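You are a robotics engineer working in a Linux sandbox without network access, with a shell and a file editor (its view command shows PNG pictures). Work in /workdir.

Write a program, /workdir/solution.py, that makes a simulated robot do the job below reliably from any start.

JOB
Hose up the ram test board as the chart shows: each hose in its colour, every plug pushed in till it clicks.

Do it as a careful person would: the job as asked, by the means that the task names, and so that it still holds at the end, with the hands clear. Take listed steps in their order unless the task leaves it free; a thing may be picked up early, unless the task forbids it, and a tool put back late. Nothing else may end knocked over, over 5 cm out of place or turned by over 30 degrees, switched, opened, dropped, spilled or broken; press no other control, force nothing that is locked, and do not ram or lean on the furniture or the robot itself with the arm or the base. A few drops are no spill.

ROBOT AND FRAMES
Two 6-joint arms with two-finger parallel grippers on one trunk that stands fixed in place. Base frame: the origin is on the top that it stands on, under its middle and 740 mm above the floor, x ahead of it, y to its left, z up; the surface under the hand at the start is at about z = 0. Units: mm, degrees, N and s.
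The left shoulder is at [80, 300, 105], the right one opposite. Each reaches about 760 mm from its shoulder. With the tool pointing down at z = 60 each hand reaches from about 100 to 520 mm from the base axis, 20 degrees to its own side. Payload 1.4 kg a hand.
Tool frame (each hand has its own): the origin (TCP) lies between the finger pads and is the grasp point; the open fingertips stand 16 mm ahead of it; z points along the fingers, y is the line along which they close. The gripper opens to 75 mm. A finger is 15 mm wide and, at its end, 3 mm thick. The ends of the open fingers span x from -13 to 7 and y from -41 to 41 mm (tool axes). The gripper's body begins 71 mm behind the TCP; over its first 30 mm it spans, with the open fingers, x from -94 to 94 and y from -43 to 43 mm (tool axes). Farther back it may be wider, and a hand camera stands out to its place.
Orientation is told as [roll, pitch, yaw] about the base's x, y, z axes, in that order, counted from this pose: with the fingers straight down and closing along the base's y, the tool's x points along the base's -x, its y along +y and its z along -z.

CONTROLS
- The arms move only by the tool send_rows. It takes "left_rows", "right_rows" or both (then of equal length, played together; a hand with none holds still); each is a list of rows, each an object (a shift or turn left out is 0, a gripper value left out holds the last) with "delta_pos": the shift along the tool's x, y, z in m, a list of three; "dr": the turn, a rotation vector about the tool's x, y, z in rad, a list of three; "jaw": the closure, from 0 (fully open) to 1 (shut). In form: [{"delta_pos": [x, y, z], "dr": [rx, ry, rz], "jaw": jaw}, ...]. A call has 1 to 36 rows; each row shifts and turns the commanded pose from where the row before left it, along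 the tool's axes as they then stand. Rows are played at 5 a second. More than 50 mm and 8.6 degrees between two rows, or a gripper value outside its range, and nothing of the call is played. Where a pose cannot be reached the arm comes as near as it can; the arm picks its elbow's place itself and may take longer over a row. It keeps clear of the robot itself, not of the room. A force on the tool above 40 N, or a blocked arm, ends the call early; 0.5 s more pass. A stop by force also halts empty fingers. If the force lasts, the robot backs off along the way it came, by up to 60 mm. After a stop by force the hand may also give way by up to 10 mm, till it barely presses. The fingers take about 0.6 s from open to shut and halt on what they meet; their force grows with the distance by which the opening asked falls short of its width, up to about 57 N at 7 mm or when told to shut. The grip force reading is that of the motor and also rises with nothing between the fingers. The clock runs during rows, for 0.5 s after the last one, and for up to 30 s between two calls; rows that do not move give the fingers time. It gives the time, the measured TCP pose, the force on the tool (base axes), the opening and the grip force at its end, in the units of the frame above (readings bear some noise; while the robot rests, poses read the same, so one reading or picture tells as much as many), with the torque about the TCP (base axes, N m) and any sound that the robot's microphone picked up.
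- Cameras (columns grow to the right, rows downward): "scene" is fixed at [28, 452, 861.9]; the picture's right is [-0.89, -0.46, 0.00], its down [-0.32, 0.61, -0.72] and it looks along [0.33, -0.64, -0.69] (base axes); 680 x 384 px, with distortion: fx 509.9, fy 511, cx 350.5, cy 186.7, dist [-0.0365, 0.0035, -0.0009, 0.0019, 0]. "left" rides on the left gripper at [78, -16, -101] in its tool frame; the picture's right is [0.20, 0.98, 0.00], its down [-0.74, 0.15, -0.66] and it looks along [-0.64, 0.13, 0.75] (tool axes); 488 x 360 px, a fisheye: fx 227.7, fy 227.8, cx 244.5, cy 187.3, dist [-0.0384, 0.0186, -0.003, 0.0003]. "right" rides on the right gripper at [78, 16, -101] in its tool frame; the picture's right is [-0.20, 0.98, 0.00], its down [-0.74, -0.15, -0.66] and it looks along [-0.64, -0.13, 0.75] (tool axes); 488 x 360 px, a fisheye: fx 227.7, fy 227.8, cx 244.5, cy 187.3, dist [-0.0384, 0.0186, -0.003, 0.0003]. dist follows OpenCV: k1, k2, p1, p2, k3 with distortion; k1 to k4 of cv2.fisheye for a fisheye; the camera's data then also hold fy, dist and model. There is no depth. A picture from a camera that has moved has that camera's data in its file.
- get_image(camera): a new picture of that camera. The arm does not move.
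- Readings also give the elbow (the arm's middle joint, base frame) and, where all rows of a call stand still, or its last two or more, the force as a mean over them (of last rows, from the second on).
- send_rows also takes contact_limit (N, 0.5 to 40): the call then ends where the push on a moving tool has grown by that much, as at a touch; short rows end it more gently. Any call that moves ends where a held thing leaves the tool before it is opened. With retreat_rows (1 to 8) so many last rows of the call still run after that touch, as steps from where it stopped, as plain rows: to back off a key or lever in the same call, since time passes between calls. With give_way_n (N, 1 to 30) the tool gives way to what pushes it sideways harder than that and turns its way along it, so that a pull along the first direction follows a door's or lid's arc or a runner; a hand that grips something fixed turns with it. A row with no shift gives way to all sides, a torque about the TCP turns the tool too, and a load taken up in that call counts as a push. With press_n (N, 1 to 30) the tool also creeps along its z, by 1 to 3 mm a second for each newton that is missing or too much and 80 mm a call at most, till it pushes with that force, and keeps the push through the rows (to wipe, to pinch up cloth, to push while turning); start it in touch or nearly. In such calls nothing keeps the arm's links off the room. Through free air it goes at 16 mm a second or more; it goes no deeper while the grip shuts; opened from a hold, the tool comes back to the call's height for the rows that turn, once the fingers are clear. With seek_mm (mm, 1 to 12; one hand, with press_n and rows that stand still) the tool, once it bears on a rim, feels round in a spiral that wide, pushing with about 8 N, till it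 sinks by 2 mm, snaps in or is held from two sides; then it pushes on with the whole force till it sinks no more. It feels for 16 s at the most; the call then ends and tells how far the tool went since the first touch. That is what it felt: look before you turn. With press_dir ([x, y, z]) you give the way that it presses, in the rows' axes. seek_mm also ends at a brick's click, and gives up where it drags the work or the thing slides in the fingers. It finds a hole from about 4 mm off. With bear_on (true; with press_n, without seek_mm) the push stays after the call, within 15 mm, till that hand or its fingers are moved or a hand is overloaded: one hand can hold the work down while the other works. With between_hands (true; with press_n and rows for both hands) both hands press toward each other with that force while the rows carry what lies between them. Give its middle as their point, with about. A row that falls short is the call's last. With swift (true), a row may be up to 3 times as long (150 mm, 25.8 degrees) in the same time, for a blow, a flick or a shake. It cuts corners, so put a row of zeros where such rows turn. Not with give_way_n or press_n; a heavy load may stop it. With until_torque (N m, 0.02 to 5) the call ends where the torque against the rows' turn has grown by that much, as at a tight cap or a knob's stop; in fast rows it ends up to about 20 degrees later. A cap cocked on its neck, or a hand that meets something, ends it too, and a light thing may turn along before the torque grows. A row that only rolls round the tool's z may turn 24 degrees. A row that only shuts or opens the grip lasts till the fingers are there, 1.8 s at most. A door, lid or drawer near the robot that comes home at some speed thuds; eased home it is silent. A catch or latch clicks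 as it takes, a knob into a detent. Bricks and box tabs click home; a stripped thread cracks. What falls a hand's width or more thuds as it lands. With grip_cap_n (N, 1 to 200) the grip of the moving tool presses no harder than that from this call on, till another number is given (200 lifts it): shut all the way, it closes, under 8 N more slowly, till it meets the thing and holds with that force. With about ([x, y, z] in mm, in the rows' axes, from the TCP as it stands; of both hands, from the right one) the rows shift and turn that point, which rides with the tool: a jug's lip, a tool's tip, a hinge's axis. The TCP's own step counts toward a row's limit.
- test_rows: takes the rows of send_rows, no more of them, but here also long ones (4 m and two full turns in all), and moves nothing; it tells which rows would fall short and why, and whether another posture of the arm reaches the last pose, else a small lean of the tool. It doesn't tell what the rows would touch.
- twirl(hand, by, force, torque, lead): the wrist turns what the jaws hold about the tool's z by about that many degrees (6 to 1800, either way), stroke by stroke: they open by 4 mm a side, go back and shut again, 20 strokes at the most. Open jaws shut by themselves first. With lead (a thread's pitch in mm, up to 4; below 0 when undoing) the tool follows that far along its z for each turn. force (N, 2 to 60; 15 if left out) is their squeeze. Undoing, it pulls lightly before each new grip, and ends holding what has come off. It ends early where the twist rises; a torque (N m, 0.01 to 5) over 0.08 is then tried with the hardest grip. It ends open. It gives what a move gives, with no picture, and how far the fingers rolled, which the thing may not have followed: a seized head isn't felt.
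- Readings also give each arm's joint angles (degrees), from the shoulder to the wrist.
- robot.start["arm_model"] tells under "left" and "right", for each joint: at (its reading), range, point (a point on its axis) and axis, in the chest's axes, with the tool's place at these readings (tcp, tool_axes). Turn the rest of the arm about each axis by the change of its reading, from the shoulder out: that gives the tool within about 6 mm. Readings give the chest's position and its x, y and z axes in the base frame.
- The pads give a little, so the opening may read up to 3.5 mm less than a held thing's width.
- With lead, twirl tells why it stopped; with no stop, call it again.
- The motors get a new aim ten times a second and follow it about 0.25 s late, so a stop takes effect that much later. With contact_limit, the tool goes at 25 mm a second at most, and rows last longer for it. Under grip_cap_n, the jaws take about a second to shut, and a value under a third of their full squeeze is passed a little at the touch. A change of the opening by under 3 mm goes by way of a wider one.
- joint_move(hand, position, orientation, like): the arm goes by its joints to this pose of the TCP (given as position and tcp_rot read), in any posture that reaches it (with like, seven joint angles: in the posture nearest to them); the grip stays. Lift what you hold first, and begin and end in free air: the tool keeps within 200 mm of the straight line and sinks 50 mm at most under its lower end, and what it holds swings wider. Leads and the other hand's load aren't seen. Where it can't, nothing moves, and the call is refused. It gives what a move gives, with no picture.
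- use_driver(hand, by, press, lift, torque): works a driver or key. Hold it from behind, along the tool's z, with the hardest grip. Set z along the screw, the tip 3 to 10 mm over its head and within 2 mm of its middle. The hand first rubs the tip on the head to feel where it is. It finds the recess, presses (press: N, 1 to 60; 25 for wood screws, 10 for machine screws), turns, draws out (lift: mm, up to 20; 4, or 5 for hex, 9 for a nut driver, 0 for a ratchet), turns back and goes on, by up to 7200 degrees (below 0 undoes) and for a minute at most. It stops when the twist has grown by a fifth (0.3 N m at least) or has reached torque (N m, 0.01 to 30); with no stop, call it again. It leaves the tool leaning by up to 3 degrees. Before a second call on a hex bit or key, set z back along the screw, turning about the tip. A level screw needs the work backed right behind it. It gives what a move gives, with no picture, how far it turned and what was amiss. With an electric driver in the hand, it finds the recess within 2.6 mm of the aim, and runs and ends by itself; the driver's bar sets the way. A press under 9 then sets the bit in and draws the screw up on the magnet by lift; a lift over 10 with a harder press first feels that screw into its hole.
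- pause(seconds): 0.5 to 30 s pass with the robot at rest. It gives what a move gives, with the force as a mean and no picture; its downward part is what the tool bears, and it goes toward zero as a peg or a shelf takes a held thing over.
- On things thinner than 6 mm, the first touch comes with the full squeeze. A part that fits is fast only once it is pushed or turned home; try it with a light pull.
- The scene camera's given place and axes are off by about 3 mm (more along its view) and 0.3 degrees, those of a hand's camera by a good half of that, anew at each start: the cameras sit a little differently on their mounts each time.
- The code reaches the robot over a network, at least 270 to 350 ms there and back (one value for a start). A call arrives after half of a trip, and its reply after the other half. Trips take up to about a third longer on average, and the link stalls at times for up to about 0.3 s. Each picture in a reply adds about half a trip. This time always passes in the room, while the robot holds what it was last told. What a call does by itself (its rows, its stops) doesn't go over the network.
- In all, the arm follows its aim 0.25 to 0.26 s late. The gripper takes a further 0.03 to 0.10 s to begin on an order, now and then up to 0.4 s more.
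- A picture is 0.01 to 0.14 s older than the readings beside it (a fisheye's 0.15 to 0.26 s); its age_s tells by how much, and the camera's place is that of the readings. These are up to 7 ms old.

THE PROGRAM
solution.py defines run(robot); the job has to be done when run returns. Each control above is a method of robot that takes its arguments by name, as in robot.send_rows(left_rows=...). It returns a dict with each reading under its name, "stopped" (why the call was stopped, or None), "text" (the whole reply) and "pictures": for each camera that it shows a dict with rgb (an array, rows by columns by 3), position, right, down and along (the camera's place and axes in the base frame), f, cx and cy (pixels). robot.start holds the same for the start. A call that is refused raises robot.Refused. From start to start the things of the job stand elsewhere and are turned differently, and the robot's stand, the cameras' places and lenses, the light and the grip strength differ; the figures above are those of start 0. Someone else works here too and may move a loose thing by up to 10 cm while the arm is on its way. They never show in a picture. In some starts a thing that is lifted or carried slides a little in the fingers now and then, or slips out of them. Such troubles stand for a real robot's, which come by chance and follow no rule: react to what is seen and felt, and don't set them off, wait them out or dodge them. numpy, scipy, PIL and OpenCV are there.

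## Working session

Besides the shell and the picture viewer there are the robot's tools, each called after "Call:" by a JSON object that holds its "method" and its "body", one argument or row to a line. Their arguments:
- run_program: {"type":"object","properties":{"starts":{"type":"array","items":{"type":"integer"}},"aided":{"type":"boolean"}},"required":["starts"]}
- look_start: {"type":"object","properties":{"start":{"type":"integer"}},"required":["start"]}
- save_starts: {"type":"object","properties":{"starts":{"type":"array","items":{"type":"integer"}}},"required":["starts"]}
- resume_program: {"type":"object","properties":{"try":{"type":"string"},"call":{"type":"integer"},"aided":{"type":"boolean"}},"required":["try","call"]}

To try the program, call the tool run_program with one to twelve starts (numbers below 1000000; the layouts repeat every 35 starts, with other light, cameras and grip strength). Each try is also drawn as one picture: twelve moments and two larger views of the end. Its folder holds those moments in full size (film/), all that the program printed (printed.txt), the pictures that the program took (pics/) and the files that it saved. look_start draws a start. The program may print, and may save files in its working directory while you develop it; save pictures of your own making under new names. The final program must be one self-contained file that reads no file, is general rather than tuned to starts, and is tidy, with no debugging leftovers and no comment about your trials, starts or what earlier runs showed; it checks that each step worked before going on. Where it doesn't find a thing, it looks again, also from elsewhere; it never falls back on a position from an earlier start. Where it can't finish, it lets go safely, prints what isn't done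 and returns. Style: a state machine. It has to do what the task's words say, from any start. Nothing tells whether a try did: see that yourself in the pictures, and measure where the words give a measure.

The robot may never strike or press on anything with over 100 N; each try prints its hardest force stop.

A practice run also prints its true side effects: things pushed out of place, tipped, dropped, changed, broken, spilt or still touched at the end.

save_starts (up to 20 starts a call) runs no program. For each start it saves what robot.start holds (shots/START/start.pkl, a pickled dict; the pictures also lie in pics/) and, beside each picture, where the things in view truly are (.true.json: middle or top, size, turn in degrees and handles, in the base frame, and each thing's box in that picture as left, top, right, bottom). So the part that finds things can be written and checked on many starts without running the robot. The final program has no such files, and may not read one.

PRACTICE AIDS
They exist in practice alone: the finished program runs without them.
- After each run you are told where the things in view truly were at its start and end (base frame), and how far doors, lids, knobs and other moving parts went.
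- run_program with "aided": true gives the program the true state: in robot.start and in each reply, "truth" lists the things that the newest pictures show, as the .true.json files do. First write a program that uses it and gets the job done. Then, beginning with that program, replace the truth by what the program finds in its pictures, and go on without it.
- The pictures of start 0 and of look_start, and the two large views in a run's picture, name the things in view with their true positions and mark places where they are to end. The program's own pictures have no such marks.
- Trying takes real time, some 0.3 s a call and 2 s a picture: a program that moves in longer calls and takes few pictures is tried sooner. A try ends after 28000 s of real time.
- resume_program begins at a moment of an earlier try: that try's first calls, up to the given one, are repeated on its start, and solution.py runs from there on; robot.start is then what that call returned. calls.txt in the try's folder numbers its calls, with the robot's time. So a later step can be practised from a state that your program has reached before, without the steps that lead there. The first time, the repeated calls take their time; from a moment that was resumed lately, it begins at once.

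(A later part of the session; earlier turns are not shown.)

View /workdir/view/a.png

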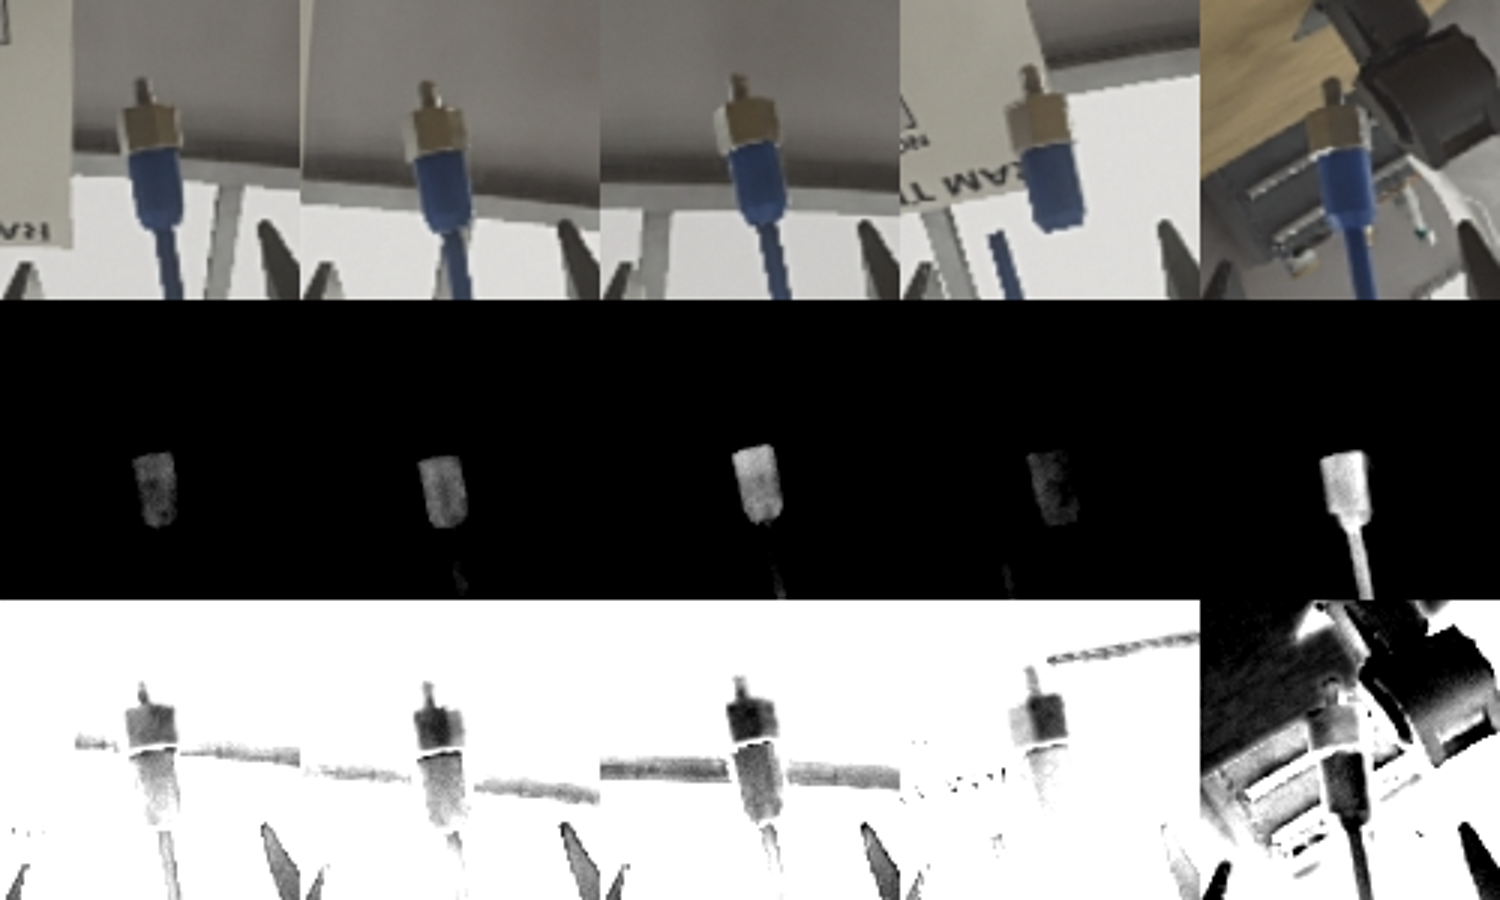

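View /workdir/view/b.png

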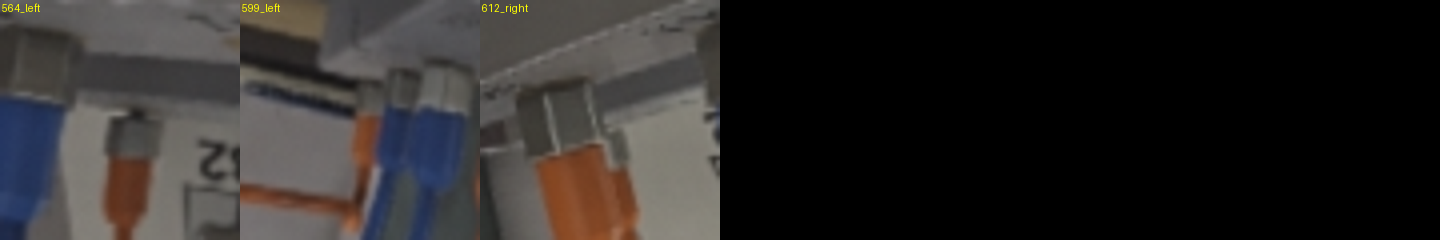

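```bash
cd /workdir && cat lib/10_geometry.py lib/35_plugs.py
```

```text
"""Hoses up the ram test board.

The hand cameras first find the board's ports, which also tell where the arms truly are. Then, hose by hose, one hand
picks up a plug, the other one takes the far plug as it hangs, and each feels its plug into its port and pushes till
the click is heard. A last look at the board checks the work. The state machine is the class Job, at the end.
"""
from collections import namedtuple
from contextlib import suppress
from functools import cache, partial, reduce
from itertools import permutations, product

import cv2
import numpy as np
from scipy.sparse.csgraph import dijkstra
from scipy.spatial.transform import Rotation as Rot

# ---------------------------------------------------------------- geometry (mm, degrees); most of it works on stacks

UP = np.array([0.0, 0.0, 1.0])
TOOL_DOWN = np.diag([-1.0, 1.0, -1.0])
RANDOM = np.random.default_rng(0)


def about(axis, deg):
    """Rotation about the x, y or z axis (0, 1, 2)."""
    a, i, j = np.radians(deg), (axis + 1) % 3, (axis + 2) % 3
    R = np.zeros(np.shape(a) + (3, 3))
    R[..., axis, axis] = 1
    R[..., i, i] = R[..., j, j] = np.cos(a)
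    R[..., j, i], R[..., i, j] = np.sin(a), -np.sin(a)
    return R


def turn(vector):
    return cv2.Rodrigues(np.radians(np.asarray(vector, float)))[0]


def rotvec(R):
    return Rot.from_matrix(R).as_rotvec(degrees=True)


def pose(R, p):
    T = np.zeros(np.broadcast_shapes(np.shape(R)[:-2], np.shape(p)[:-1]) + (4, 4))
    T[..., :3, :3], T[..., :3, 3], T[..., 3, 3] = R, p, 1
    return T


def inv(T):
    R = np.swapaxes(T[..., :3, :3], -1, -2)
    return pose(R, -(R @ T[..., :3, 3:])[..., 0])


def apply(T, points):
    """Points given in the frame T; for a stack of frames, a list of points for each."""
    origin = T[:3, 3] if T.ndim == 2 else T[..., None, :3, 3]
    return np.asarray(points, float) @ np.swapaxes(T[..., :3, :3], -1, -2) + origin


def shifted(T, by):
    return pose(T[..., :3, :3], T[..., :3, 3] + by)


def backed(T, by):
    return shifted(T, -by * T[..., :3, 2])


def nudged(T, step):
    """T turned (first three numbers) and shifted (last three) along its own axes."""
    return T @ pose(turn(step[:3]), step[3:6])


def between(A, B, t):
    return pose(A[:3, :3] @ turn(t * rotvec(A[:3, :3].T @ B[:3, :3])), A[:3, 3] + t * (B[:3, 3] - A[:3, 3]))


def gap(A, B):
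    """Distance and angle between two poses."""
    cos = ((A[..., :3, :3] * B[..., :3, :3]).sum((-1, -2)) - 1) / 2
    return norm(A[..., :3, 3] - B[..., :3, 3]), np.degrees(np.arccos(np.clip(cos, -1, 1)))


def norm(v):
    return np.sqrt(dot(v, v))


def dot(a, b):
    return np.einsum('...i,...i', a, b)


def unit(v):
    v = np.asarray(v, float)
    return v / np.maximum(norm(v), 1e-9)[..., None]


def heading(v):
    return np.degrees(np.arctan2(v[..., 1], v[..., 0]))


def toward(deg):
    return about(2, deg)[..., 0]


def wrap(deg):
    return (deg + 180) % 360 - 180


def spread(low, high, n):
    return RANDOM.uniform(low, high, (n, *np.shape(low)))


def sphere(n):
    """Directions spread evenly all round."""
    z = np.linspace(-1, 1, n)[:, None]
    return toward(137.508 * np.arange(n)) * np.sqrt(1 - z * z) + z * UP


def facing(yaw, lean, roll=0.0):
    """Tool axes with the fingers leaning forward from straight down, toward the heading yaw."""
    return about(2, yaw) @ about(1, -lean) @ TOOL_DOWN @ about(2, roll)


def jacobian(f, x, step):
    y = f(x)
    return y, np.array([(f(x + step * e) - y) / step for e in np.eye(len(x))]).T


# ---------------------------------------------------------------- arm kinematics

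SIDE = {'left': -1.0, 'right': 1.0}
OTHER = {'left': 'right', 'right': 'left'}
LOW = np.array([-148.0, -88.0, 20.0, -88.0, 2.0, -118.0])
HIGH = np.array([173.0, 118.0, 175.0, 88.0, 178.0, 118.0])
UPPER_ARM, FOREARM, WRIST_LINK = 264.0, np.array([245.0, 0.0, 60.0]), 74.0
FLANGE = np.array([[0.0, 0.0, 1.0], [0.0, 1.0, 0.0], [-1.0, 0.0, 0.0]])
WRIST_TO_TCP = np.array([44.0, 0.0, 166.3])
DRAWN_FOOT = {hand: np.array([60.0, -300.0 * side, 105.0]) for hand, side in SIDE.items()}
FOOT = dict(DRAWN_FOOT)  # where each arm truly stands, as far as the survey knows


def chain(hand, q):
    """The places of shoulder, elbow and the two wrist joints, their axes, and the tool's pose."""
    s, q = SIDE[hand], np.moveaxis(np.asarray(q, float), -1, 0)
    R = about(2, s * q[0])
    across, shoulder = R[..., 1], FOOT[hand] + 20 * R[..., 0]
    R = R @ about(1, q[1])
    elbow = shoulder + UPPER_ARM * R[..., 2]
    R = R @ about(1, q[2] - 90)
    bend = elbow + R @ FOREARM
    R = R @ about(1, q[3])
    wrist, swing = bend + WRIST_LINK * R[..., 0], -s * R[..., 2]
    R = R @ about(2, -s * (q[4] - 90)) @ about(0, s * q[5]) @ FLANGE
    return (np.stack([shoulder, elbow, bend, wrist], -2), np.stack([across, across, across, swing], -2),
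            pose(R, wrist + R @ WRIST_TO_TCP))


def forward(hand, q):
    return chain(hand, q)[2]


def inverse(hand, T):
    """Joint angles for a tool pose; where it is out of reach, the elbow's lies beyond its range."""
    s, R = SIDE[hand], T[..., :3, :3]
    wrist = T[..., :3, 3] - R @ WRIST_TO_TCP - FOOT[hand]
    base = heading(wrist)
    M = about(2, -base) @ R @ FLANGE.T
    swing = np.arcsin(np.clip(M[..., 1, 0], -1, 1))
    dip, roll = np.arctan2(-M[..., 2, 0], M[..., 0, 0]), np.arctan2(-M[..., 1, 2], M[..., 1, 1])
    r, z = norm(wrist[..., :2]) - 20 - WRIST_LINK * np.cos(dip), wrist[..., 2] + WRIST_LINK * np.sin(dip)
    a, b, d = UPPER_ARM, norm(FOREARM), np.hypot(r, z)
    lift = np.arctan2(r, z) - np.arccos(np.clip((a * a + d * d - b * b) / (2 * a * d), -1, 1))
    elbow = np.arccos(np.clip((d * d - a * a - b * b) / (2 * a * b), -1, 1)) + np.arctan2(FOREARM[2], FOREARM[0])
    return np.degrees(np.stack([s * np.radians(base), lift, elbow, dip - lift - elbow + np.pi / 2,
                                np.pi / 2 - s * swing, s * roll], -1))


def slack(q):
    """How far the joint nearest to an end of its range is from it."""
    return np.minimum(q - LOW, HIGH - q).min(-1)


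def gravity_torques(hand, q):
    """Rough load (N m) on the four joints that gravity bends."""
    joints, axes, T = chain(hand, q)
    shoulder, elbow, bend, wrist = np.moveaxis(joints, -2, 0)
    centres = np.stack([(shoulder + elbow) / 2, (elbow + bend) / 2, wrist, wrist + 10 * T[..., :3, 2],
                        wrist + T[..., :3, :3] @ [5, 0, 75]], -2)
    carried = np.triu(np.tile([1.4, 1.0, 0.45, 0.4, 0.7], (4, 1)))
    levers = carried @ centres - carried.sum(1)[:, None] * joints
    return 9.81e-3 * (levers[..., 0] * axes[..., 1] - levers[..., 1] * axes[..., 0])


# ---------------------------------------------------------------- cameras

class Picture:
    """A picture with its lens model; T is the camera's pose (right, down, along)."""

    def __init__(self, data):
        self.rgb = data['rgb']
        self.f, self.centre = np.array([data['f'], data['fy']]), np.array([data['cx'], data['cy']]) - 0.5
        self.k, self.fisheye = np.array(data['dist'], float), data['model'] == 'fisheye'
        u, _, vt = np.linalg.svd(np.array([data['right'], data['down'], data['along']], float).T)
        self.T = pose(u @ vt, data['position'])

    def project(self, points, T=None):
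        T = self.T if T is None else T
        d, k = (np.asarray(points, float) - T[:3, 3]) @ T[:3, :3], self.k
        x, y, z = d[..., 0], d[..., 1], d[..., 2]
        if self.fisheye:
            r = np.maximum(np.hypot(x, y), 1e-9)
            angle = np.arctan2(r, z)
            a2 = angle * angle
            g = angle * (1 + a2 * (k[0] + a2 * (k[1] + a2 * (k[2] + a2 * k[3])))) / r
            u, v = x * g, y * g
        else:
            z = np.maximum(z, 1e-3)
            a, b = x / z, y / z
            r2 = a * a + b * b
            g = 1 + r2 * (k[0] + r2 * (k[1] + r2 * k[4]))
            u = a * g + 2 * k[2] * a * b + k[3] * (r2 + 2 * a * a)
            v = b * g + k[2] * (r2 + 2 * b * b) + 2 * k[3] * a * b
        return np.stack([u, v], -1) * self.f + self.centre

    def sample(self, points, image=None, T=None):
        """The picture's values (or those of an image of its size) at a grid of points in the room."""
        uv = self.project(points, T).astype(np.float32)
        image = self.rgb.astype(np.float32) if image is None else image
        return cv2.remap(image, uv[..., 0], uv[..., 1], cv2.INTER_LINEAR)


def level_grid(centre, half_x, half_y, step):
    x, y = np.meshgrid(np.arange(-half_x, half_x + 1e-6, step), np.arange(-half_y, half_y + 1e-6, step), indexing='ij')
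    return np.stack([x, y, np.zeros_like(x)], -1) + centre



# ---------------------------------------------------------------- seeing plugs

WOOD = np.array([165.0, 130.0, 90.0])
SLEEVE_MIDDLE = 31.0


def wood_colour(rgb):
    """The middle colour of the bench top in a picture, if it shows enough of it."""
    pixels = rgb[::3, ::3].reshape(-1, 3).astype(float)
    r, g, b = pixels.T
    wood = pixels[(g > 60) & (r > 1.03 * g) & (r < 1.55 * g) & (b < 0.85 * g) & (b > 0.45 * g)]
    return np.median(wood, 0) if len(wood) > 0.08 * len(pixels) else None


def shares(rgb):
    """For each hose colour, and for bare metal, how much each pixel of a balanced picture belongs to it."""
    def behind(image):
        disc = cv2.getStructuringElement(cv2.MORPH_ELLIPSE, (35, 35))
        return cv2.morphologyEx(cv2.blur(image, (3, 3)), cv2.MORPH_CLOSE, disc)

    r, g, b = rgb.astype(np.float32).transpose(2, 0, 1)
    top, warmth = np.maximum(np.maximum(r, g), b) + 1, (r - b) / (r + b + 20)
    ground = np.clip(behind(warmth), -0.2, 0.27)
    orange = np.clip(((r - g) / (r + g + 20) - 0.15) / 0.14, 0, 1)
    blue = np.clip(((ground - warmth) / (ground + 0.5) - 0.31) / 0.31, 0, 1)
    dark = np.clip((np.log(np.minimum(behind(top), 170) / top) - 0.2) / 0.4, 0, 1)
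    black = dark * np.clip((0.245 - warmth) / 0.09, 0, 1) * (1 - cv2.dilate(np.maximum(blue, orange), np.ones((3, 3))))
    metal = np.clip((0.26 - np.abs(warmth)) / 0.13, 0, 1) * np.clip((top - 65) / 35, 0, 1)
    return {'orange': orange, 'blue': blue, 'black': black, 'metal': metal, 'shade': -np.log(np.minimum(top, 190) + 10)}


def patch(lengths, widths, radius=0.0):
    """Points on a plug: behind its tip, to its side, and toward the eye, as far as they lie on a round of that radius."""
    return np.array([[s, u, np.sqrt(max(radius ** 2 - u ** 2, 0))] for s in lengths for u in widths])


# Pairs of patches, in the hose's colour and beside it: both sides of the sleeve, both of the hose, and the sleeve's end.
PATCHES = [patch(lengths, side * np.array(widths))
           for lengths, pair in (((26, 29, 32, 35), ((2.5, 4.2, 5.5), (7.5, 9.0))),
                                 ((45, 50, 55, 60, 65), ((0.5, 2.0), (4.0, 5.6))))
           for side in (1, -1) for widths in pair]
PATCHES += [patch((23.1, 24.8), (-4, -1.3, 1.3, 4), 6.5), patch((20.9, 19.2), (-4, -1.3, 1.3, 4), 7.0)]
PATCH_POINTS = np.concatenate(PATCHES) - [SLEEVE_MIDDLE, 0, 0]
PATCH_MEANS = np.repeat(np.diag([1 / len(p) for p in PATCHES]), [len(p) for p in PATCHES], 0)
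METAL_POINTS = np.concatenate([patch((3, 7), (0,), 2.2), patch((13, 16, 19), (-2.5, 2.5), 7.0)]) - [SLEEVE_MIDDLE, 0, 0]


def features(picture, colour, centres, axes):
    """For plugs with their sleeves at these centres: the contrast of each pair of patches, and the metal's showing."""
    side = unit(np.cross(axes, picture.T[:3, 3] - centres))
    frames = np.stack([axes, side, np.cross(side, axes)], 1)
    points = centres[:, None] + PATCH_POINTS @ frames
    own = picture.sample(points, picture.shares[colour]) @ PATCH_MEANS
    contrast = own[:, ::2] - own[:, 1::2]
    if colour == 'black':  # it may stand before dark things, so any step in shade counts
        shade = picture.sample(points, picture.shares['shade']) @ PATCH_MEANS
        step = shade[:, ::2] - shade[:, 1::2]
        contrast = 1.45 * step / (np.abs(step) + [0.45, 0.45, 0.25, 0.25, 0.45]) * own[:, [0, 2, 8]].mean(1, keepdims=True)
    metal = picture.sample(centres[:, None] + METAL_POINTS @ frames, picture.shares['metal']).mean(1)
    return np.column_stack([contrast, np.clip(metal / 0.5, 0.35 * np.clip(2 * axes[:, 2] - 0.4, 0, 1), 1)])


def likeness(pictures, colour, centres, axes):
    """Near 1 for a plug that shows well in all the pictures, and about a half or less where there is none."""
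    parts = np.concatenate([[features(p, colour, centres[i:i + 4000], axes[i:i + 4000]) for p in pictures]
                            for i in range(0, len(centres), 4000)], 1)
    parts = (parts + np.sqrt(parts * parts + 0.04)) / 2
    return np.exp((np.log(parts) @ [0.2, 0.2, 0.11, 0.11, 0.2, 0.18]).mean(0))


def plug_pose(centre, axis):
    side = unit(np.cross(UP + [1e-6, 0, 0], axis))
    return pose(np.column_stack([np.cross(side, axis), side, axis]), centre - SLEEVE_MIDDLE * axis)


def score_of(pictures, colour, plug):
    return likeness(pictures, colour, along(plug, SLEEVE_MIDDLE)[None], plug[None, :3, 2])[0]


def refine(pictures, colour, plug, level=False):
    """The best pose near this one, by a shrinking random search; a level plug keeps its height."""
    freedom = np.array([1, 1, 0 if level else 1])
    mean, root = np.r_[along(plug, SLEEVE_MIDDLE), plug[:3, 2]], np.diag(np.r_[3.0 * freedom, 0.15 * freedom])
    for _ in range(10):
        tries = mean + RANDOM.normal(size=(300, 6)) @ root.T
        tries[:, 3:] = unit(tries[:, 3:])
        best = tries[np.argsort(-likeness(pictures, colour, tries[:, :3], tries[:, 3:]))[:40]]
        mean = best.mean(0)
        root = np.linalg.cholesky(np.cov(best.T) + 0.15 * root @ root.T + 1e-9 * np.eye(6))
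    return plug_pose(mean[:3], unit(mean[3:]))


def find_plugs(pictures, colour, points, axes, count, level=False):
    """Scores and poses of plugs with their sleeve near one of the points and their hose along one of the axes."""
    def filled(offsets):
        return np.min([np.concatenate([p.sample(part[:, None] + offsets @ p.T[:3, :3].T, p.shares[colour]).mean(1)
                                       for part in np.array_split(points, len(points) // 30000 + 1)])
                       for p in pictures], 0) if len(points) else np.zeros(0)

    points = points[filled(np.zeros((1, 3))) > 0.4]
    ring = toward(np.arange(0, 360, 45))
    blob = filled(4 * ring) - 0.6 * filled(14 * ring)
    points = points[np.argsort(-blob)[:min(600, (blob > 0.25).sum())]]
    if not len(points):
        return []
    scores = likeness(pictures, colour, np.repeat(points, len(axes), 0), np.tile(axes, (len(points), 1)))
    scores, found = scores.reshape(len(points), -1), []
    while len(found) < count and scores.max() > 0.25:
        i, j = np.unravel_index(scores.argmax(), scores.shape)
        plug = refine(pictures, colour, plug_pose(points[i], axes[j]), level)
        found.append((score_of(pictures, colour, plug), plug))
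        scores[(norm(points - points[i]) < 8) | (norm(points - along(plug, SLEEVE_MIDDLE)) < 14)] = 0
    return sorted(found, key=lambda item: -item[0])


def trace(pictures, colour, plug):
    """Points along the first stretch of a plug's hose, by a beam search for a thin line in all the pictures."""
    paths, ways, scores = along(plug, PLUG_LENGTH)[None, None], plug[None, :3, 2], np.zeros(1)
    for _ in range(8):
        parents = np.resize(np.arange(len(paths)), 6000)
        new = unit(ways[parents] + RANDOM.normal(0, 0.17, (len(parents), 3)))
        points = paths[parents, -1:] + new[:, None] * np.array([[4.7], [9.3], [14.0]])
        scores = scores[parents] - 2 * norm(new - ways[parents]) ** 2
        for p in pictures:
            side, image = 6 * unit(np.cross(new, p.T[:3, 3] - points[:, 1]))[:, None], p.shares[colour]
            beside = np.maximum(p.sample(points + side, image), p.sample(points - side, image))
            scores += np.maximum(p.sample(points, image) - beside, 0).mean(1)
        best = np.argsort(-scores)[:150]
        paths, ways, scores = np.concatenate([paths[parents], points], 1)[best], new[best], scores[best]
    return paths[:30].mean(0)


def clutter(picture, plug):
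    """How much of the places for the fingers, on both sides of a lying plug, is taken by hoses."""
    places = apply(plug, [[4, side * y, s] for side in (1, -1) for y in (11, 14, 17) for s in (16, 21, 26, 31)])
    return sum(picture.sample(places[None], picture.shares[colour]).mean() for colour in ('orange', 'blue', 'black'))


def hidden(picture, points, room):
    """Whether each point lies outside the picture, or behind something."""
    eye, off = picture.T[:3, 3], picture.project(points) - picture.centre
    outside = (norm(off) > 0.485 * picture.rgb.shape[1]) | (off[..., 1] < 3 - picture.centre[1])
    centres, radii = (np.concatenate(parts) for parts in zip(*picture.arms))
    far = norm(centres - eye) > radii + 25
    return outside | (room.leeway(points, eye + 0 * points, (centres[far], radii[far]), 12) < 1)


# ---------------------------------------------------------------- holding plugs

BITE, HOVER = 29.0, 55.0
SLANTS = np.arange(55.0, 64.1, 3.0)  # at others, the hand's body meets the hose or its camera the table
SLANT_COSTS = np.abs(SLANTS - 61) / 4
HEADINGS = np.arange(-180.0, 180.0, 5.0)


def grip_at(slant, depth=7.0):
    """A plug's pose in the tool's frame. When the plug stands upright, the fingers lean by slant from straight down."""
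    R = np.swapaxes(facing(0, slant), -1, -2)
    return pose(R, np.array([-5, 0, depth]) - BITE * R[..., 2])


def squeezed(grip):
    """The pose that a plug between the open fingers takes when they shut, with its x pointing away from the hand."""
    R = facing(0, slant_of(grip)).T @ about(2, 180 * (slant_of(grip) < 0))
    return pose(R, along(grip, BITE) * [1, 0, 1] - BITE * R[:, 2])


def slant_of(grip):
    return np.degrees(np.arctan2(-grip[..., 0, 2], -grip[..., 2, 2]))


def holding(plugs, headings, grip):
    """Tool poses that hold plugs with this grip, turned about the plugs' axes."""
    return plugs @ pose(about(2, headings), np.zeros(3)) @ inv(grip)


def approaches(plug, headings, slants, depth, upright=0.0):
    """Tool poses on the way to a plug: hovering, close to it, and round it. Upright eases the slant farther off."""
    ease = np.clip(90 * np.sign(slants) - slants, -upright, upright)
    return np.stack([backed(holding(plug, headings, grip_at(slants + ease, depth)), HOVER),
                     holding(plug, headings, grip_at(slants + ease / 4, depth) @ pose(np.eye(3), np.multiply.outer(
                         np.sign(slants), [20, 0, 0]))),
                     holding(plug, headings, grip_at(slants, depth))], -3)


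def bulge(hand, plug, hose):
    """For each heading and slant, a cost for how near a hand that takes this plug comes to the points of its hose."""
    points, balls = apply(inv(holding(plug, HEADINGS[:, None], grip_at(SLANTS))), hose), hand_balls(hand, 40.0)
    return (np.maximum(11 - ball_distance(points, balls[:, :3], balls[:, 3]).min(-1), 0) / 5) ** 2


def twist(plugs, far_headings, finals, span):
    """By how much a hose ends up twisted that hangs from these plugs and is taken by its far plug at these headings.

    Finals are the headings that the near and the far plug end with, and span that of the way between their ports."""
    start = heading(leaning(plugs))
    across = (toward(start + 90)[..., None, :] @ plugs[..., :3, :3])[..., 0, :]
    return wrap(finals[0] + heading(across) - start - 90) + wrap(finals[1] - far_headings) - 2 * wrap(span - start)
```

```bash
cd /workdir && sed -n 1,330p lib/70_job.py
```

```text
# ---------------------------------------------------------------- the job

# Tries at a port: how far ahead to set the plug's tip, its pitch, how wide to feel round and for how many rows.
TRIES = [(1, 0, 9, 36), (5, -5, 9, 36), (-4, 4, 9, 36), (1, 0, 14, 72), (8, -7, 12, 72), (-7, 7, 12, 72)]
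PITCHES = [9, -8, 17]
DIRECTIONS = sphere(300)
PATIENCE, TIME_ALLOWED = 50, 3600

# How a hose was seen to hang: its far plug's pose in the held plug's frame, and a cost for taking it at each heading.
Hung = namedtuple('Hung', 'plug costs')


def sharpness(cameras, points):
    """For level things at these points, how many pixels of each camera go to a millimetre at the least."""
    d = cameras[..., None, :3, 3] - points
    return 228 * d[..., 2] / dot(d, d)


class Job:
    """A state machine: each state is a method that returns the next one, or raises a Setback."""

    def __init__(self, robot):
        self.rig = Rig(robot)
        self.arms, self.survey, self.room = self.rig.arms, self.rig.survey, self.rig.room
        self.uncalibrated, self.hoses, self.bare = list(SIDE), list(HOSES), set()
        self.checked = self.caught = False
        self.seats = self.missing = None
        self.cells = self.unseen = self.chosen = self.hung = None
        self.leads, self.retakes, self.setbacks = [], 0, 0

    def run(self):
        state, patience = self.decide, PATIENCE
        while patience and state and self.rig.state['t'] < TIME_ALLOWED:
            try:
                state = state()
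            except (Setback, self.rig.robot.Refused) as trouble:
                print(f'{state.__name__}: {trouble}')
                state, patience, self.setbacks = self.decide, patience - 1, self.setbacks + 1
                if self.setbacks % 6 == 0:  # new grips may help where new tries do not
                    for arm in self.arms.values():
                        arm.sure = False
        self.finish()

    @property
    def colour(self):
        return self.hoses[0][0]

    def holders(self):
        return [hand for hand, arm in self.arms.items() if arm.grip is not None]

    def decide(self):
        """Chooses the next state from where the two plugs of the hose in work are."""
        held, anchor = self.holders(), self.room.anchor
        self.rig.dangling = held[0] if len(held) == 1 and not anchor else None
        self.rig.drift = self.hung = self.room.reached_for = None
        if self.cells is None:
            return self.find_board
        if self.uncalibrated:
            return self.calibrate
        if not held and ('pop' in self.rig.sounds or not self.hoses and not self.checked):
            return self.check
        if not self.hoses:
            return None
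        if anchor and held and self.holds_well(held[0]):
            return self.plug_second
        if anchor:
            return self.retake if self.retakes and not held else self.unplug
        if not self.seats:
            return self.plan
        if not held:
            return self.search
        if len(held) == 1:
            return self.lift_clear if self.caught else self.hand_over
        return self.plug_first if all(map(self.holds_well, held)) else self.let_go

    # ------------------------------------------------ getting to know the board and the arms

    def find_board(self):
        rig = self.rig
        for hand in SIDE:
            rig.rest(hand)
        for hand, y in (('left', -30), ('right', -200), ('left', -120), ('right', -60), ('right', -290), ('left', 90)):
            rig.rest(OTHER[hand])
            area = level_grid([340, y, PORT_HEIGHT], 120, 140, 20).reshape(-1, 3)
            tools, cameras = rig.viewpoints(hand, [340, y, PORT_HEIGHT], 260, 400)
            cover = rig.shows(hand, cameras, area) * np.clip(5 * sharpness(cameras, area) - 1.4, 0, 1)
            if rig.view(hand, tools, -20 * cover.mean(1), reach=300).ports:
                self.room.board_found()
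                x, y = self.survey.board()[:2, 3]
                self.cells = self.room.resting(level_grid([(x + 230) / 2, y, 0], (x + 370) / 2, 420, 28).reshape(-1, 3))
                self.unseen = self.likely()
                self.uncalibrated = [hand, OTHER[hand]]
                return self.decide
        raise Setback('the board is not in sight')

    def calibrate(self):
        """Looks at the ports from many postures, to learn where an arm truly is."""
        rig, hand, seen, counted = self.rig, self.uncalibrated[0], [], 0
        rig.rest(OTHER[hand])
        while counted < 8 and len(seen) < 14:
            ports = apply(self.survey.board(), PORT_POINTS)
            tools, cameras = rig.viewpoints(hand, ports, 170, 330)
            shown = (rig.shows(hand, cameras, ports) & (sharpness(cameras, ports) > 0.5)).sum(1)
            novelty = np.min([norm(inverse(hand, tools) - q) for q in seen] + [np.full(len(tools), 100)], 0)
            picture = rig.view(hand, tools, -np.minimum(shown, 8) - novelty / 15, 60 if counted < 2 else 16, shake=0.7)
            seen.append(picture.q)
            counted += picture.ports > 0
            self.arms[hand].doubt = [25, 15, 8, 4, 0][min(counted, 4)]
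        if counted < 4:
            raise Setback(f'the {hand} camera does not find the ports')
        self.uncalibrated.remove(hand)
        return self.decide

    def plan(self):
        """Settles which hose is next and how it goes in; a colour that was not found waits for its next turn."""
        colours = {self.colour} if self.holders() else {hose[0] for hose in self.hoses}
        self.hoses, self.seats = make_plan(self.rig, self.hoses, colours - {self.missing} or colours)
        return self.decide

    def seat(self, hand):
        """The next seat that is meant for this hand."""
        return next(seat for seat in self.seats if seat.hand == hand)

    def suiting(self, hand):
        """For each slant of grip, by how much it is worse than the best."""
        costs = self.seat(hand).costs.min(0)
        return costs - costs.min()

    def seatings(self, hand):
        """For each heading, the steps by which this hand would bring its plug home, and their cost."""
        seat, grips = self.seat(hand), self.arms[hand].grip[None]
        costs = seat_costs(self.rig, hand, seat.port, grips, 1.0) + seat.leading
        return seat_steps(self.room, seat.port, grips)[:, 0], costs[:, 0]

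    def holds_well(self, hand):
        """Whether a hand's grip suits its port; with each setback, less is asked of it."""
        arm, bearable = self.arms[hand], self.seat(hand).costs.min() + 4 + self.setbacks
        return arm.sure and 48 < slant_of(arm.grip) < 70 and self.seatings(hand)[1].min() < bearable

    # ------------------------------------------------ finding and picking up a plug

    def likely(self):
        """How likely a loose plug that can be taken is in each cell of the table."""
        y = apply(inv(self.survey.board()), self.cells)[:, 1]
        clear = reduce(np.minimum, [norm((self.cells - FOOT[hand])[:, :2]) - 70 for hand in SIDE],
                       self.room.to_chart(self.cells) - 20) > 0
        return clear * np.where(np.abs(y) > 150, 1, 0.25) * np.interp(self.cells[:, 0], [0, 100, 380, 600], [0.3, 1, 1, 0.3])

    def look_around(self):
        """Takes the picture that shows most of what is unseen, and notes the plugs in it."""
        rig, options = self.rig, []
        for hand in SIDE:
            tools, cameras = rig.viewpoints(hand, self.cells[self.unseen > 0.3 * self.unseen.max()], 220, 380)
            cover = rig.shows(hand, cameras, self.cells) & (sharpness(cameras, self.cells) > 0.52)
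            cost = 4 * self.arms[hand].resting - cover @ self.unseen / 4
            options.append((rig.choose({hand: tools}, cost, limit=0.5, extra=8.0)[1], hand, tools, cost))
        _, hand, tools, cost = min(options, key=lambda option: option[0])
        rig.rest(OTHER[hand])
        picture = rig.view(hand, tools, cost)
        seen = (sharpness(picture.T, self.cells) > 0.48) & ~hidden(picture, self.cells, self.room)
        self.unseen *= np.where(seen, 0.1, 0.93)
        self.note(picture)

    def note(self, picture):
        """Adds the plugs that a picture shows to the leads."""
        middle = self.cells.mean(0)
        points = self.room.resting(level_grid(middle, *(self.cells.max(0) - middle)[:2] + 30, 2.5).reshape(-1, 3))
        points = points[sharpness(picture.T, points) > 0.35]
        points = points[(self.room.to_chart(points) > 20) & (self.room.hard(points + 10 * UP) > 9)]
        on_table = self.room.hard(points * [1, 1, 0] + 17.5 * UP) > 12
        searches = [(colour, on_table, 0.55, 0) for colour in sorted({hose[0] for hose in self.hoses})]
        if self.setbacks:  # the hose may have fallen on the board, many of whose parts look like a black plug
            searches.append((self.colour, ~on_table, 0.76 if self.colour == 'black' else 0.58, 3))
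        for colour, area, least, cost in searches:
            for score, plug in find_plugs([picture], colour, points[area], toward(np.arange(0, 360, 15)), 6, level=True):
                if score > least and not hidden(picture, along(plug, np.array([[10], [30], [55]])), self.room).any():
                    self.leads.append((colour, plug, cost + 12 * max(0.85 - score, 0) + 6 * clutter(picture, plug)))

    def forget(self, place, radius):
        """Drops the leads of the colour in work that lie near a place."""
        self.leads = [lead for lead in self.leads if lead[0] != self.colour or norm(along(lead[1], BITE) - place) > radius]

    def belongs(self, plug):
        """Whether a plug can be the free one of the hose in work."""
        sleeve = along(plug, SLEEVE_MIDDLE)
        if any(norm(sleeve - along(self.room.seated(port), SLEEVE_MIDDLE)) < 20 for port in self.room.standing):
            return False
        return not self.rig.dangling or self.room.hard(sleeve) > 12 and norm(sleeve - self.held()[:3, 3]) > 75

    def grasp(self, hand, plug):
        """The best approach to a lying plug, and its cost. Where there is no room, the hose behind the plug will do."""
        grips = [(slant, 0, min(cost, 14)) for slant, cost in zip(SLANTS, self.suiting(hand))]
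        grips += [(slant, behind, cost + abs(abs(slant) - 90) / 20)
                  for slant in np.r_[54:125:8, -120:-55:8] for behind, cost in ((0, 12), (45, 18), (75, 21))]
        headings, slants, behind, cost = (a.flatten() for a in np.broadcast_arrays(HEADINGS[:, None], *np.transpose(grips)))
        depth, upright = (9.5, 18.0) if plug[2, 2] < 0.35 else (7.0, 0.0)
        steps = approaches(backed(plug, -behind[:, None]), headings, slants, depth, upright)
        cost += 8 * np.abs(steps[:, 2, 2, 1]) + 20 * np.maximum(steps[:, 2, 2, 2] + 0.3, 0)
        sunk = max((self.room.resting(along(plug, BITE)) - along(plug, BITE))[2], 0)
        raised = shifted(steps, np.outer([0, 0, 3], UP) + sunk * UP)
        best, cost = self.rig.choose({hand: raised}, cost, limit=0.8, opening=30.0, alone=True)
        return None if best is None else shifted(steps[best], -2 * (behind[best] > 0) * UP), cost

    def search(self):
        """Looks over the table till a plug of the wanted colour shows that a hand can take."""
        options = [(cost + self.grasp(hand, plug)[1], hand, plug) for colour, plug, cost in self.leads
                   if colour == self.colour for hand in SIDE]
        cost, *self.chosen = min(options, key=lambda option: option[0], default=[np.inf])
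        left_to_see = self.unseen.sum() / self.likely().sum()
        if cost < np.interp(left_to_see, [0.1, 0.15, 0.6], [99, 9, 4.5]):
            return self.pick
        if left_to_see < 0.1:
            self.leads, self.unseen, self.missing, self.seats = [], self.likely(), self.colour, None
            raise Setback(f'no {self.colour} plug is to be seen within reach')
        self.look_around()
        return self.search

    def inspect(self, hand, guess, radius):
        """The pose of a plug within that radius of the guess, from the first two views that agree on it, and those views."""
        rig, pictures, centre = self.rig, [], along(guess, SLEEVE_MIDDLE)
        mine, other = self.arms[hand].shape(), self.arms[OTHER[hand]].shape()
        balls = np.vstack([other.centres, mine.centres[-2:]]), np.r_[other.radii, mine.radii[-2:]]
        good, fair, weight = (0.7, 0.58, 12) if self.colour == 'black' else (0.6, 0.5, 5)
        steps = np.arange(-radius, radius + 1, 2.6 + radius / 100)
        points = centre + np.stack(np.meshgrid(steps, steps, steps[np.abs(steps) < 90]), -1).reshape(-1, 3)
        points = points[(points[:, 2] > 0) & (norm(points - centre) < radius)]
        wanted = np.vstack([along(guess, np.array([[-15], [85]] * 5)), centre + 0.55 * radius * sphere(14)])
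        hose, found = along(guess, np.array([[110], [140]])), []
        for _ in range(4):
            tools, cameras = rig.viewpoints(hand, centre, 160, 185 + 0.6 * radius, 8000)
            eyes = cameras[:, :3, 3]
            d = unit(eyes - centre)
            backdrop = centre - d * (centre[2] / np.maximum(d[:, 2:], 0.2))
            cost = 12 * np.maximum(np.abs(d @ guess[:3, 2]) - 0.5, 0) + 12 * np.maximum(0.45 - d[:, 2], 0)
            cost += weight * np.clip(1 - self.room.leeway(backdrop, eyes, balls) / (10 + 0.5 * radius), 0, 1)
            cost += 8 * (self.room.leeway(centre + 0 * eyes, eyes, balls, 12) < 1)
            cost += 1.2 * (~rig.shows(hand, cameras, wanted)).sum(1)
            cost += 2.0 * (guess[2, 2] > 0.35) * (~rig.shows(hand, cameras, hose, fingers=True)).sum(1)
            cost += sum(25 * np.maximum(d @ unit(p.T[:3, 3] - centre) - 0.72, 0) for p in pictures) / max(len(pictures), 1)
            picture = rig.view(hand, tools, cost, shake=0.7)
            side = unit(picture.T[:3, 3] - centre)
            for pair in ([p, picture] for p in pictures if unit(p.T[:3, 3] - centre) @ side < 0.94):
                found += [(score - norm(along(plug, SLEEVE_MIDDLE) - centre) / radius / 5, score, plug, pair) for score, plug
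                          in find_plugs(pair, self.colour, points, DIRECTIONS[DIRECTIONS @ guess[:3, 2] > 0.65], 3)
                          if score > fair and self.belongs(plug)]
            pictures.append(picture)
            _, score, *best = max(found, key=lambda item: item[0], default=(0, 0))
            if score > good:
                break
        if not found:
            raise Setback(f'the {self.colour} plug is not where it was expected')
        return best

    def levelled(self, pictures, plug, slope):
        """The pose of a plug, given that it lies flat if it is about at the level of its ground and within that slope."""
        sleeve = along(plug, SLEEVE_MIDDLE)
        if abs(plug[2, 2]) > slope or norm(self.room.resting(sleeve) - sleeve) > 7:
            return plug
        return refine(pictures, self.colour, plug_pose(self.room.resting(sleeve), unit(plug[:3, 2] * [1, 1, 0])), level=True)

    def take(self, hand, plug, pictures, steps, opening):
        """Goes over a plug, makes sure that it is still there, and shuts the fingers on it."""
        rig, arm = self.rig, self.arms[hand]
        rig.travel({hand: inverse(hand, steps[0])}, shake=0.7, opening=45.0)
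        near, sleeve = rig.look(hand), along(plug, SLEEVE_MIDDLE)
        exact = refine([*pictures, near, near], self.colour, plug)
        if exact[:3, 2] @ plug[:3, 2] < 0.97:  # one more view cannot overturn the axis
            exact = plug_pose(along(exact, SLEEVE_MIDDLE), plug[:3, 2])
        exact = self.levelled([near], exact, 0.2)
        by_hose = norm(steps[-1, :3, 3] - sleeve) > 30
        if score_of([near], self.colour, exact) < 0.5:
            if not by_hose:
                raise Setback(f'the {self.colour} plug has moved')
            exact = plug
        R = turn(np.degrees(np.cross(plug[:3, 2], exact[:3, 2])))
        hover, close, there = pose(R, along(exact, BITE) - R @ along(plug, BITE)) @ steps
        bias = arm.settle(close, opening=opening)
        arm.move(shifted(there, bias), pace=0.15, shake=0.3)
        grip = squeezed(inv(arm.tool()) @ exact)
        thinnest, thickest = (HOSE_GRIP, PLUG_GRIP) if by_hose else (PLUG_GRIP, MORE_THAN_PLUG)
        if not thinnest < arm.jaws(0) < thickest:
            arm.jaws(opening)
            arm.move(close, hover, pace=0.5)
            raise Setback('the fingers did not shut on the plug alone')
        arm.grip, arm.sure = grip, not by_hose

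    def pick(self):
        rig, (hand, guess) = self.rig, self.chosen
        self.forget(along(guess, BITE), 18)
        self.unseen = np.maximum(self.unseen, self.likely() * (norm(self.cells - guess[:3, 3]) < 100))
        rig.rest(OTHER[hand])
        plug, pictures = self.inspect(hand, guess, 45)
        plug = self.levelled(pictures, plug, 0.35)
        steps, _ = self.grasp(hand, plug)
        if steps is None:
            raise Setback('the plug cannot be reached')
        self.take(hand, plug, pictures, steps, 27.0)
        self.forget(along(plug, HOSE_LENGTH + PLUG_LENGTH), 80)
        self.unseen = np.maximum(self.unseen, self.likely() * (norm(self.cells - along(plug, 150)) < 260))
        self.arms[hand].move(*steps[1::-1], pace=0.4)
        self.hoist(hand, along(plug, 130))
        return self.decide

    def high_poses(self, hand, count, level=0.0):
        """Random tool poses in which a hose would hang from this hand down to near that level, and its plug's poses.

        Once it is known how the hose hangs, they keep the hand's tilt, and some are its present pose."""
        now = forward(hand, self.arms[hand].goal())
        tools = pose(facing(spread(-150, 150, count), spread(-20, 85, count), spread(-100, 100, count)),
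                     spread([50, -560, 200], [480, 420, 400], count) + level * UP)
        if self.rig.drift is not None:
            tools[:, :3, :3] = about(2, spread(-120, 120, count)) @ now[:3, :3]
            tools[:count // 500] = now
        tools = tools[slack(inverse(hand, tools)) > 7]
        plugs = tools @ self.arms[hand].grip
        return tools[plugs[:, 2, 0] < 0.05], plugs[plugs[:, 2, 0] < 0.05]

    def hoist(self, hand, place):
        """Lifts a hose over the place where it lies, so that its far end is dragged along its own line."""
        rig = self.rig
        tools, plugs = self.high_poses(hand, 60000, place[2])
        cost = norm(hanging(plugs)[0] - place - 30 * UP) / 30 + 2 * rig.detour(hand, tools)
        rig.dangling = hand
        best, _ = rig.choose({hand: tools}, cost)
        rig.dangling = None
        if best is not None:
            rig.travel({hand: inverse(hand, tools[best])})
```

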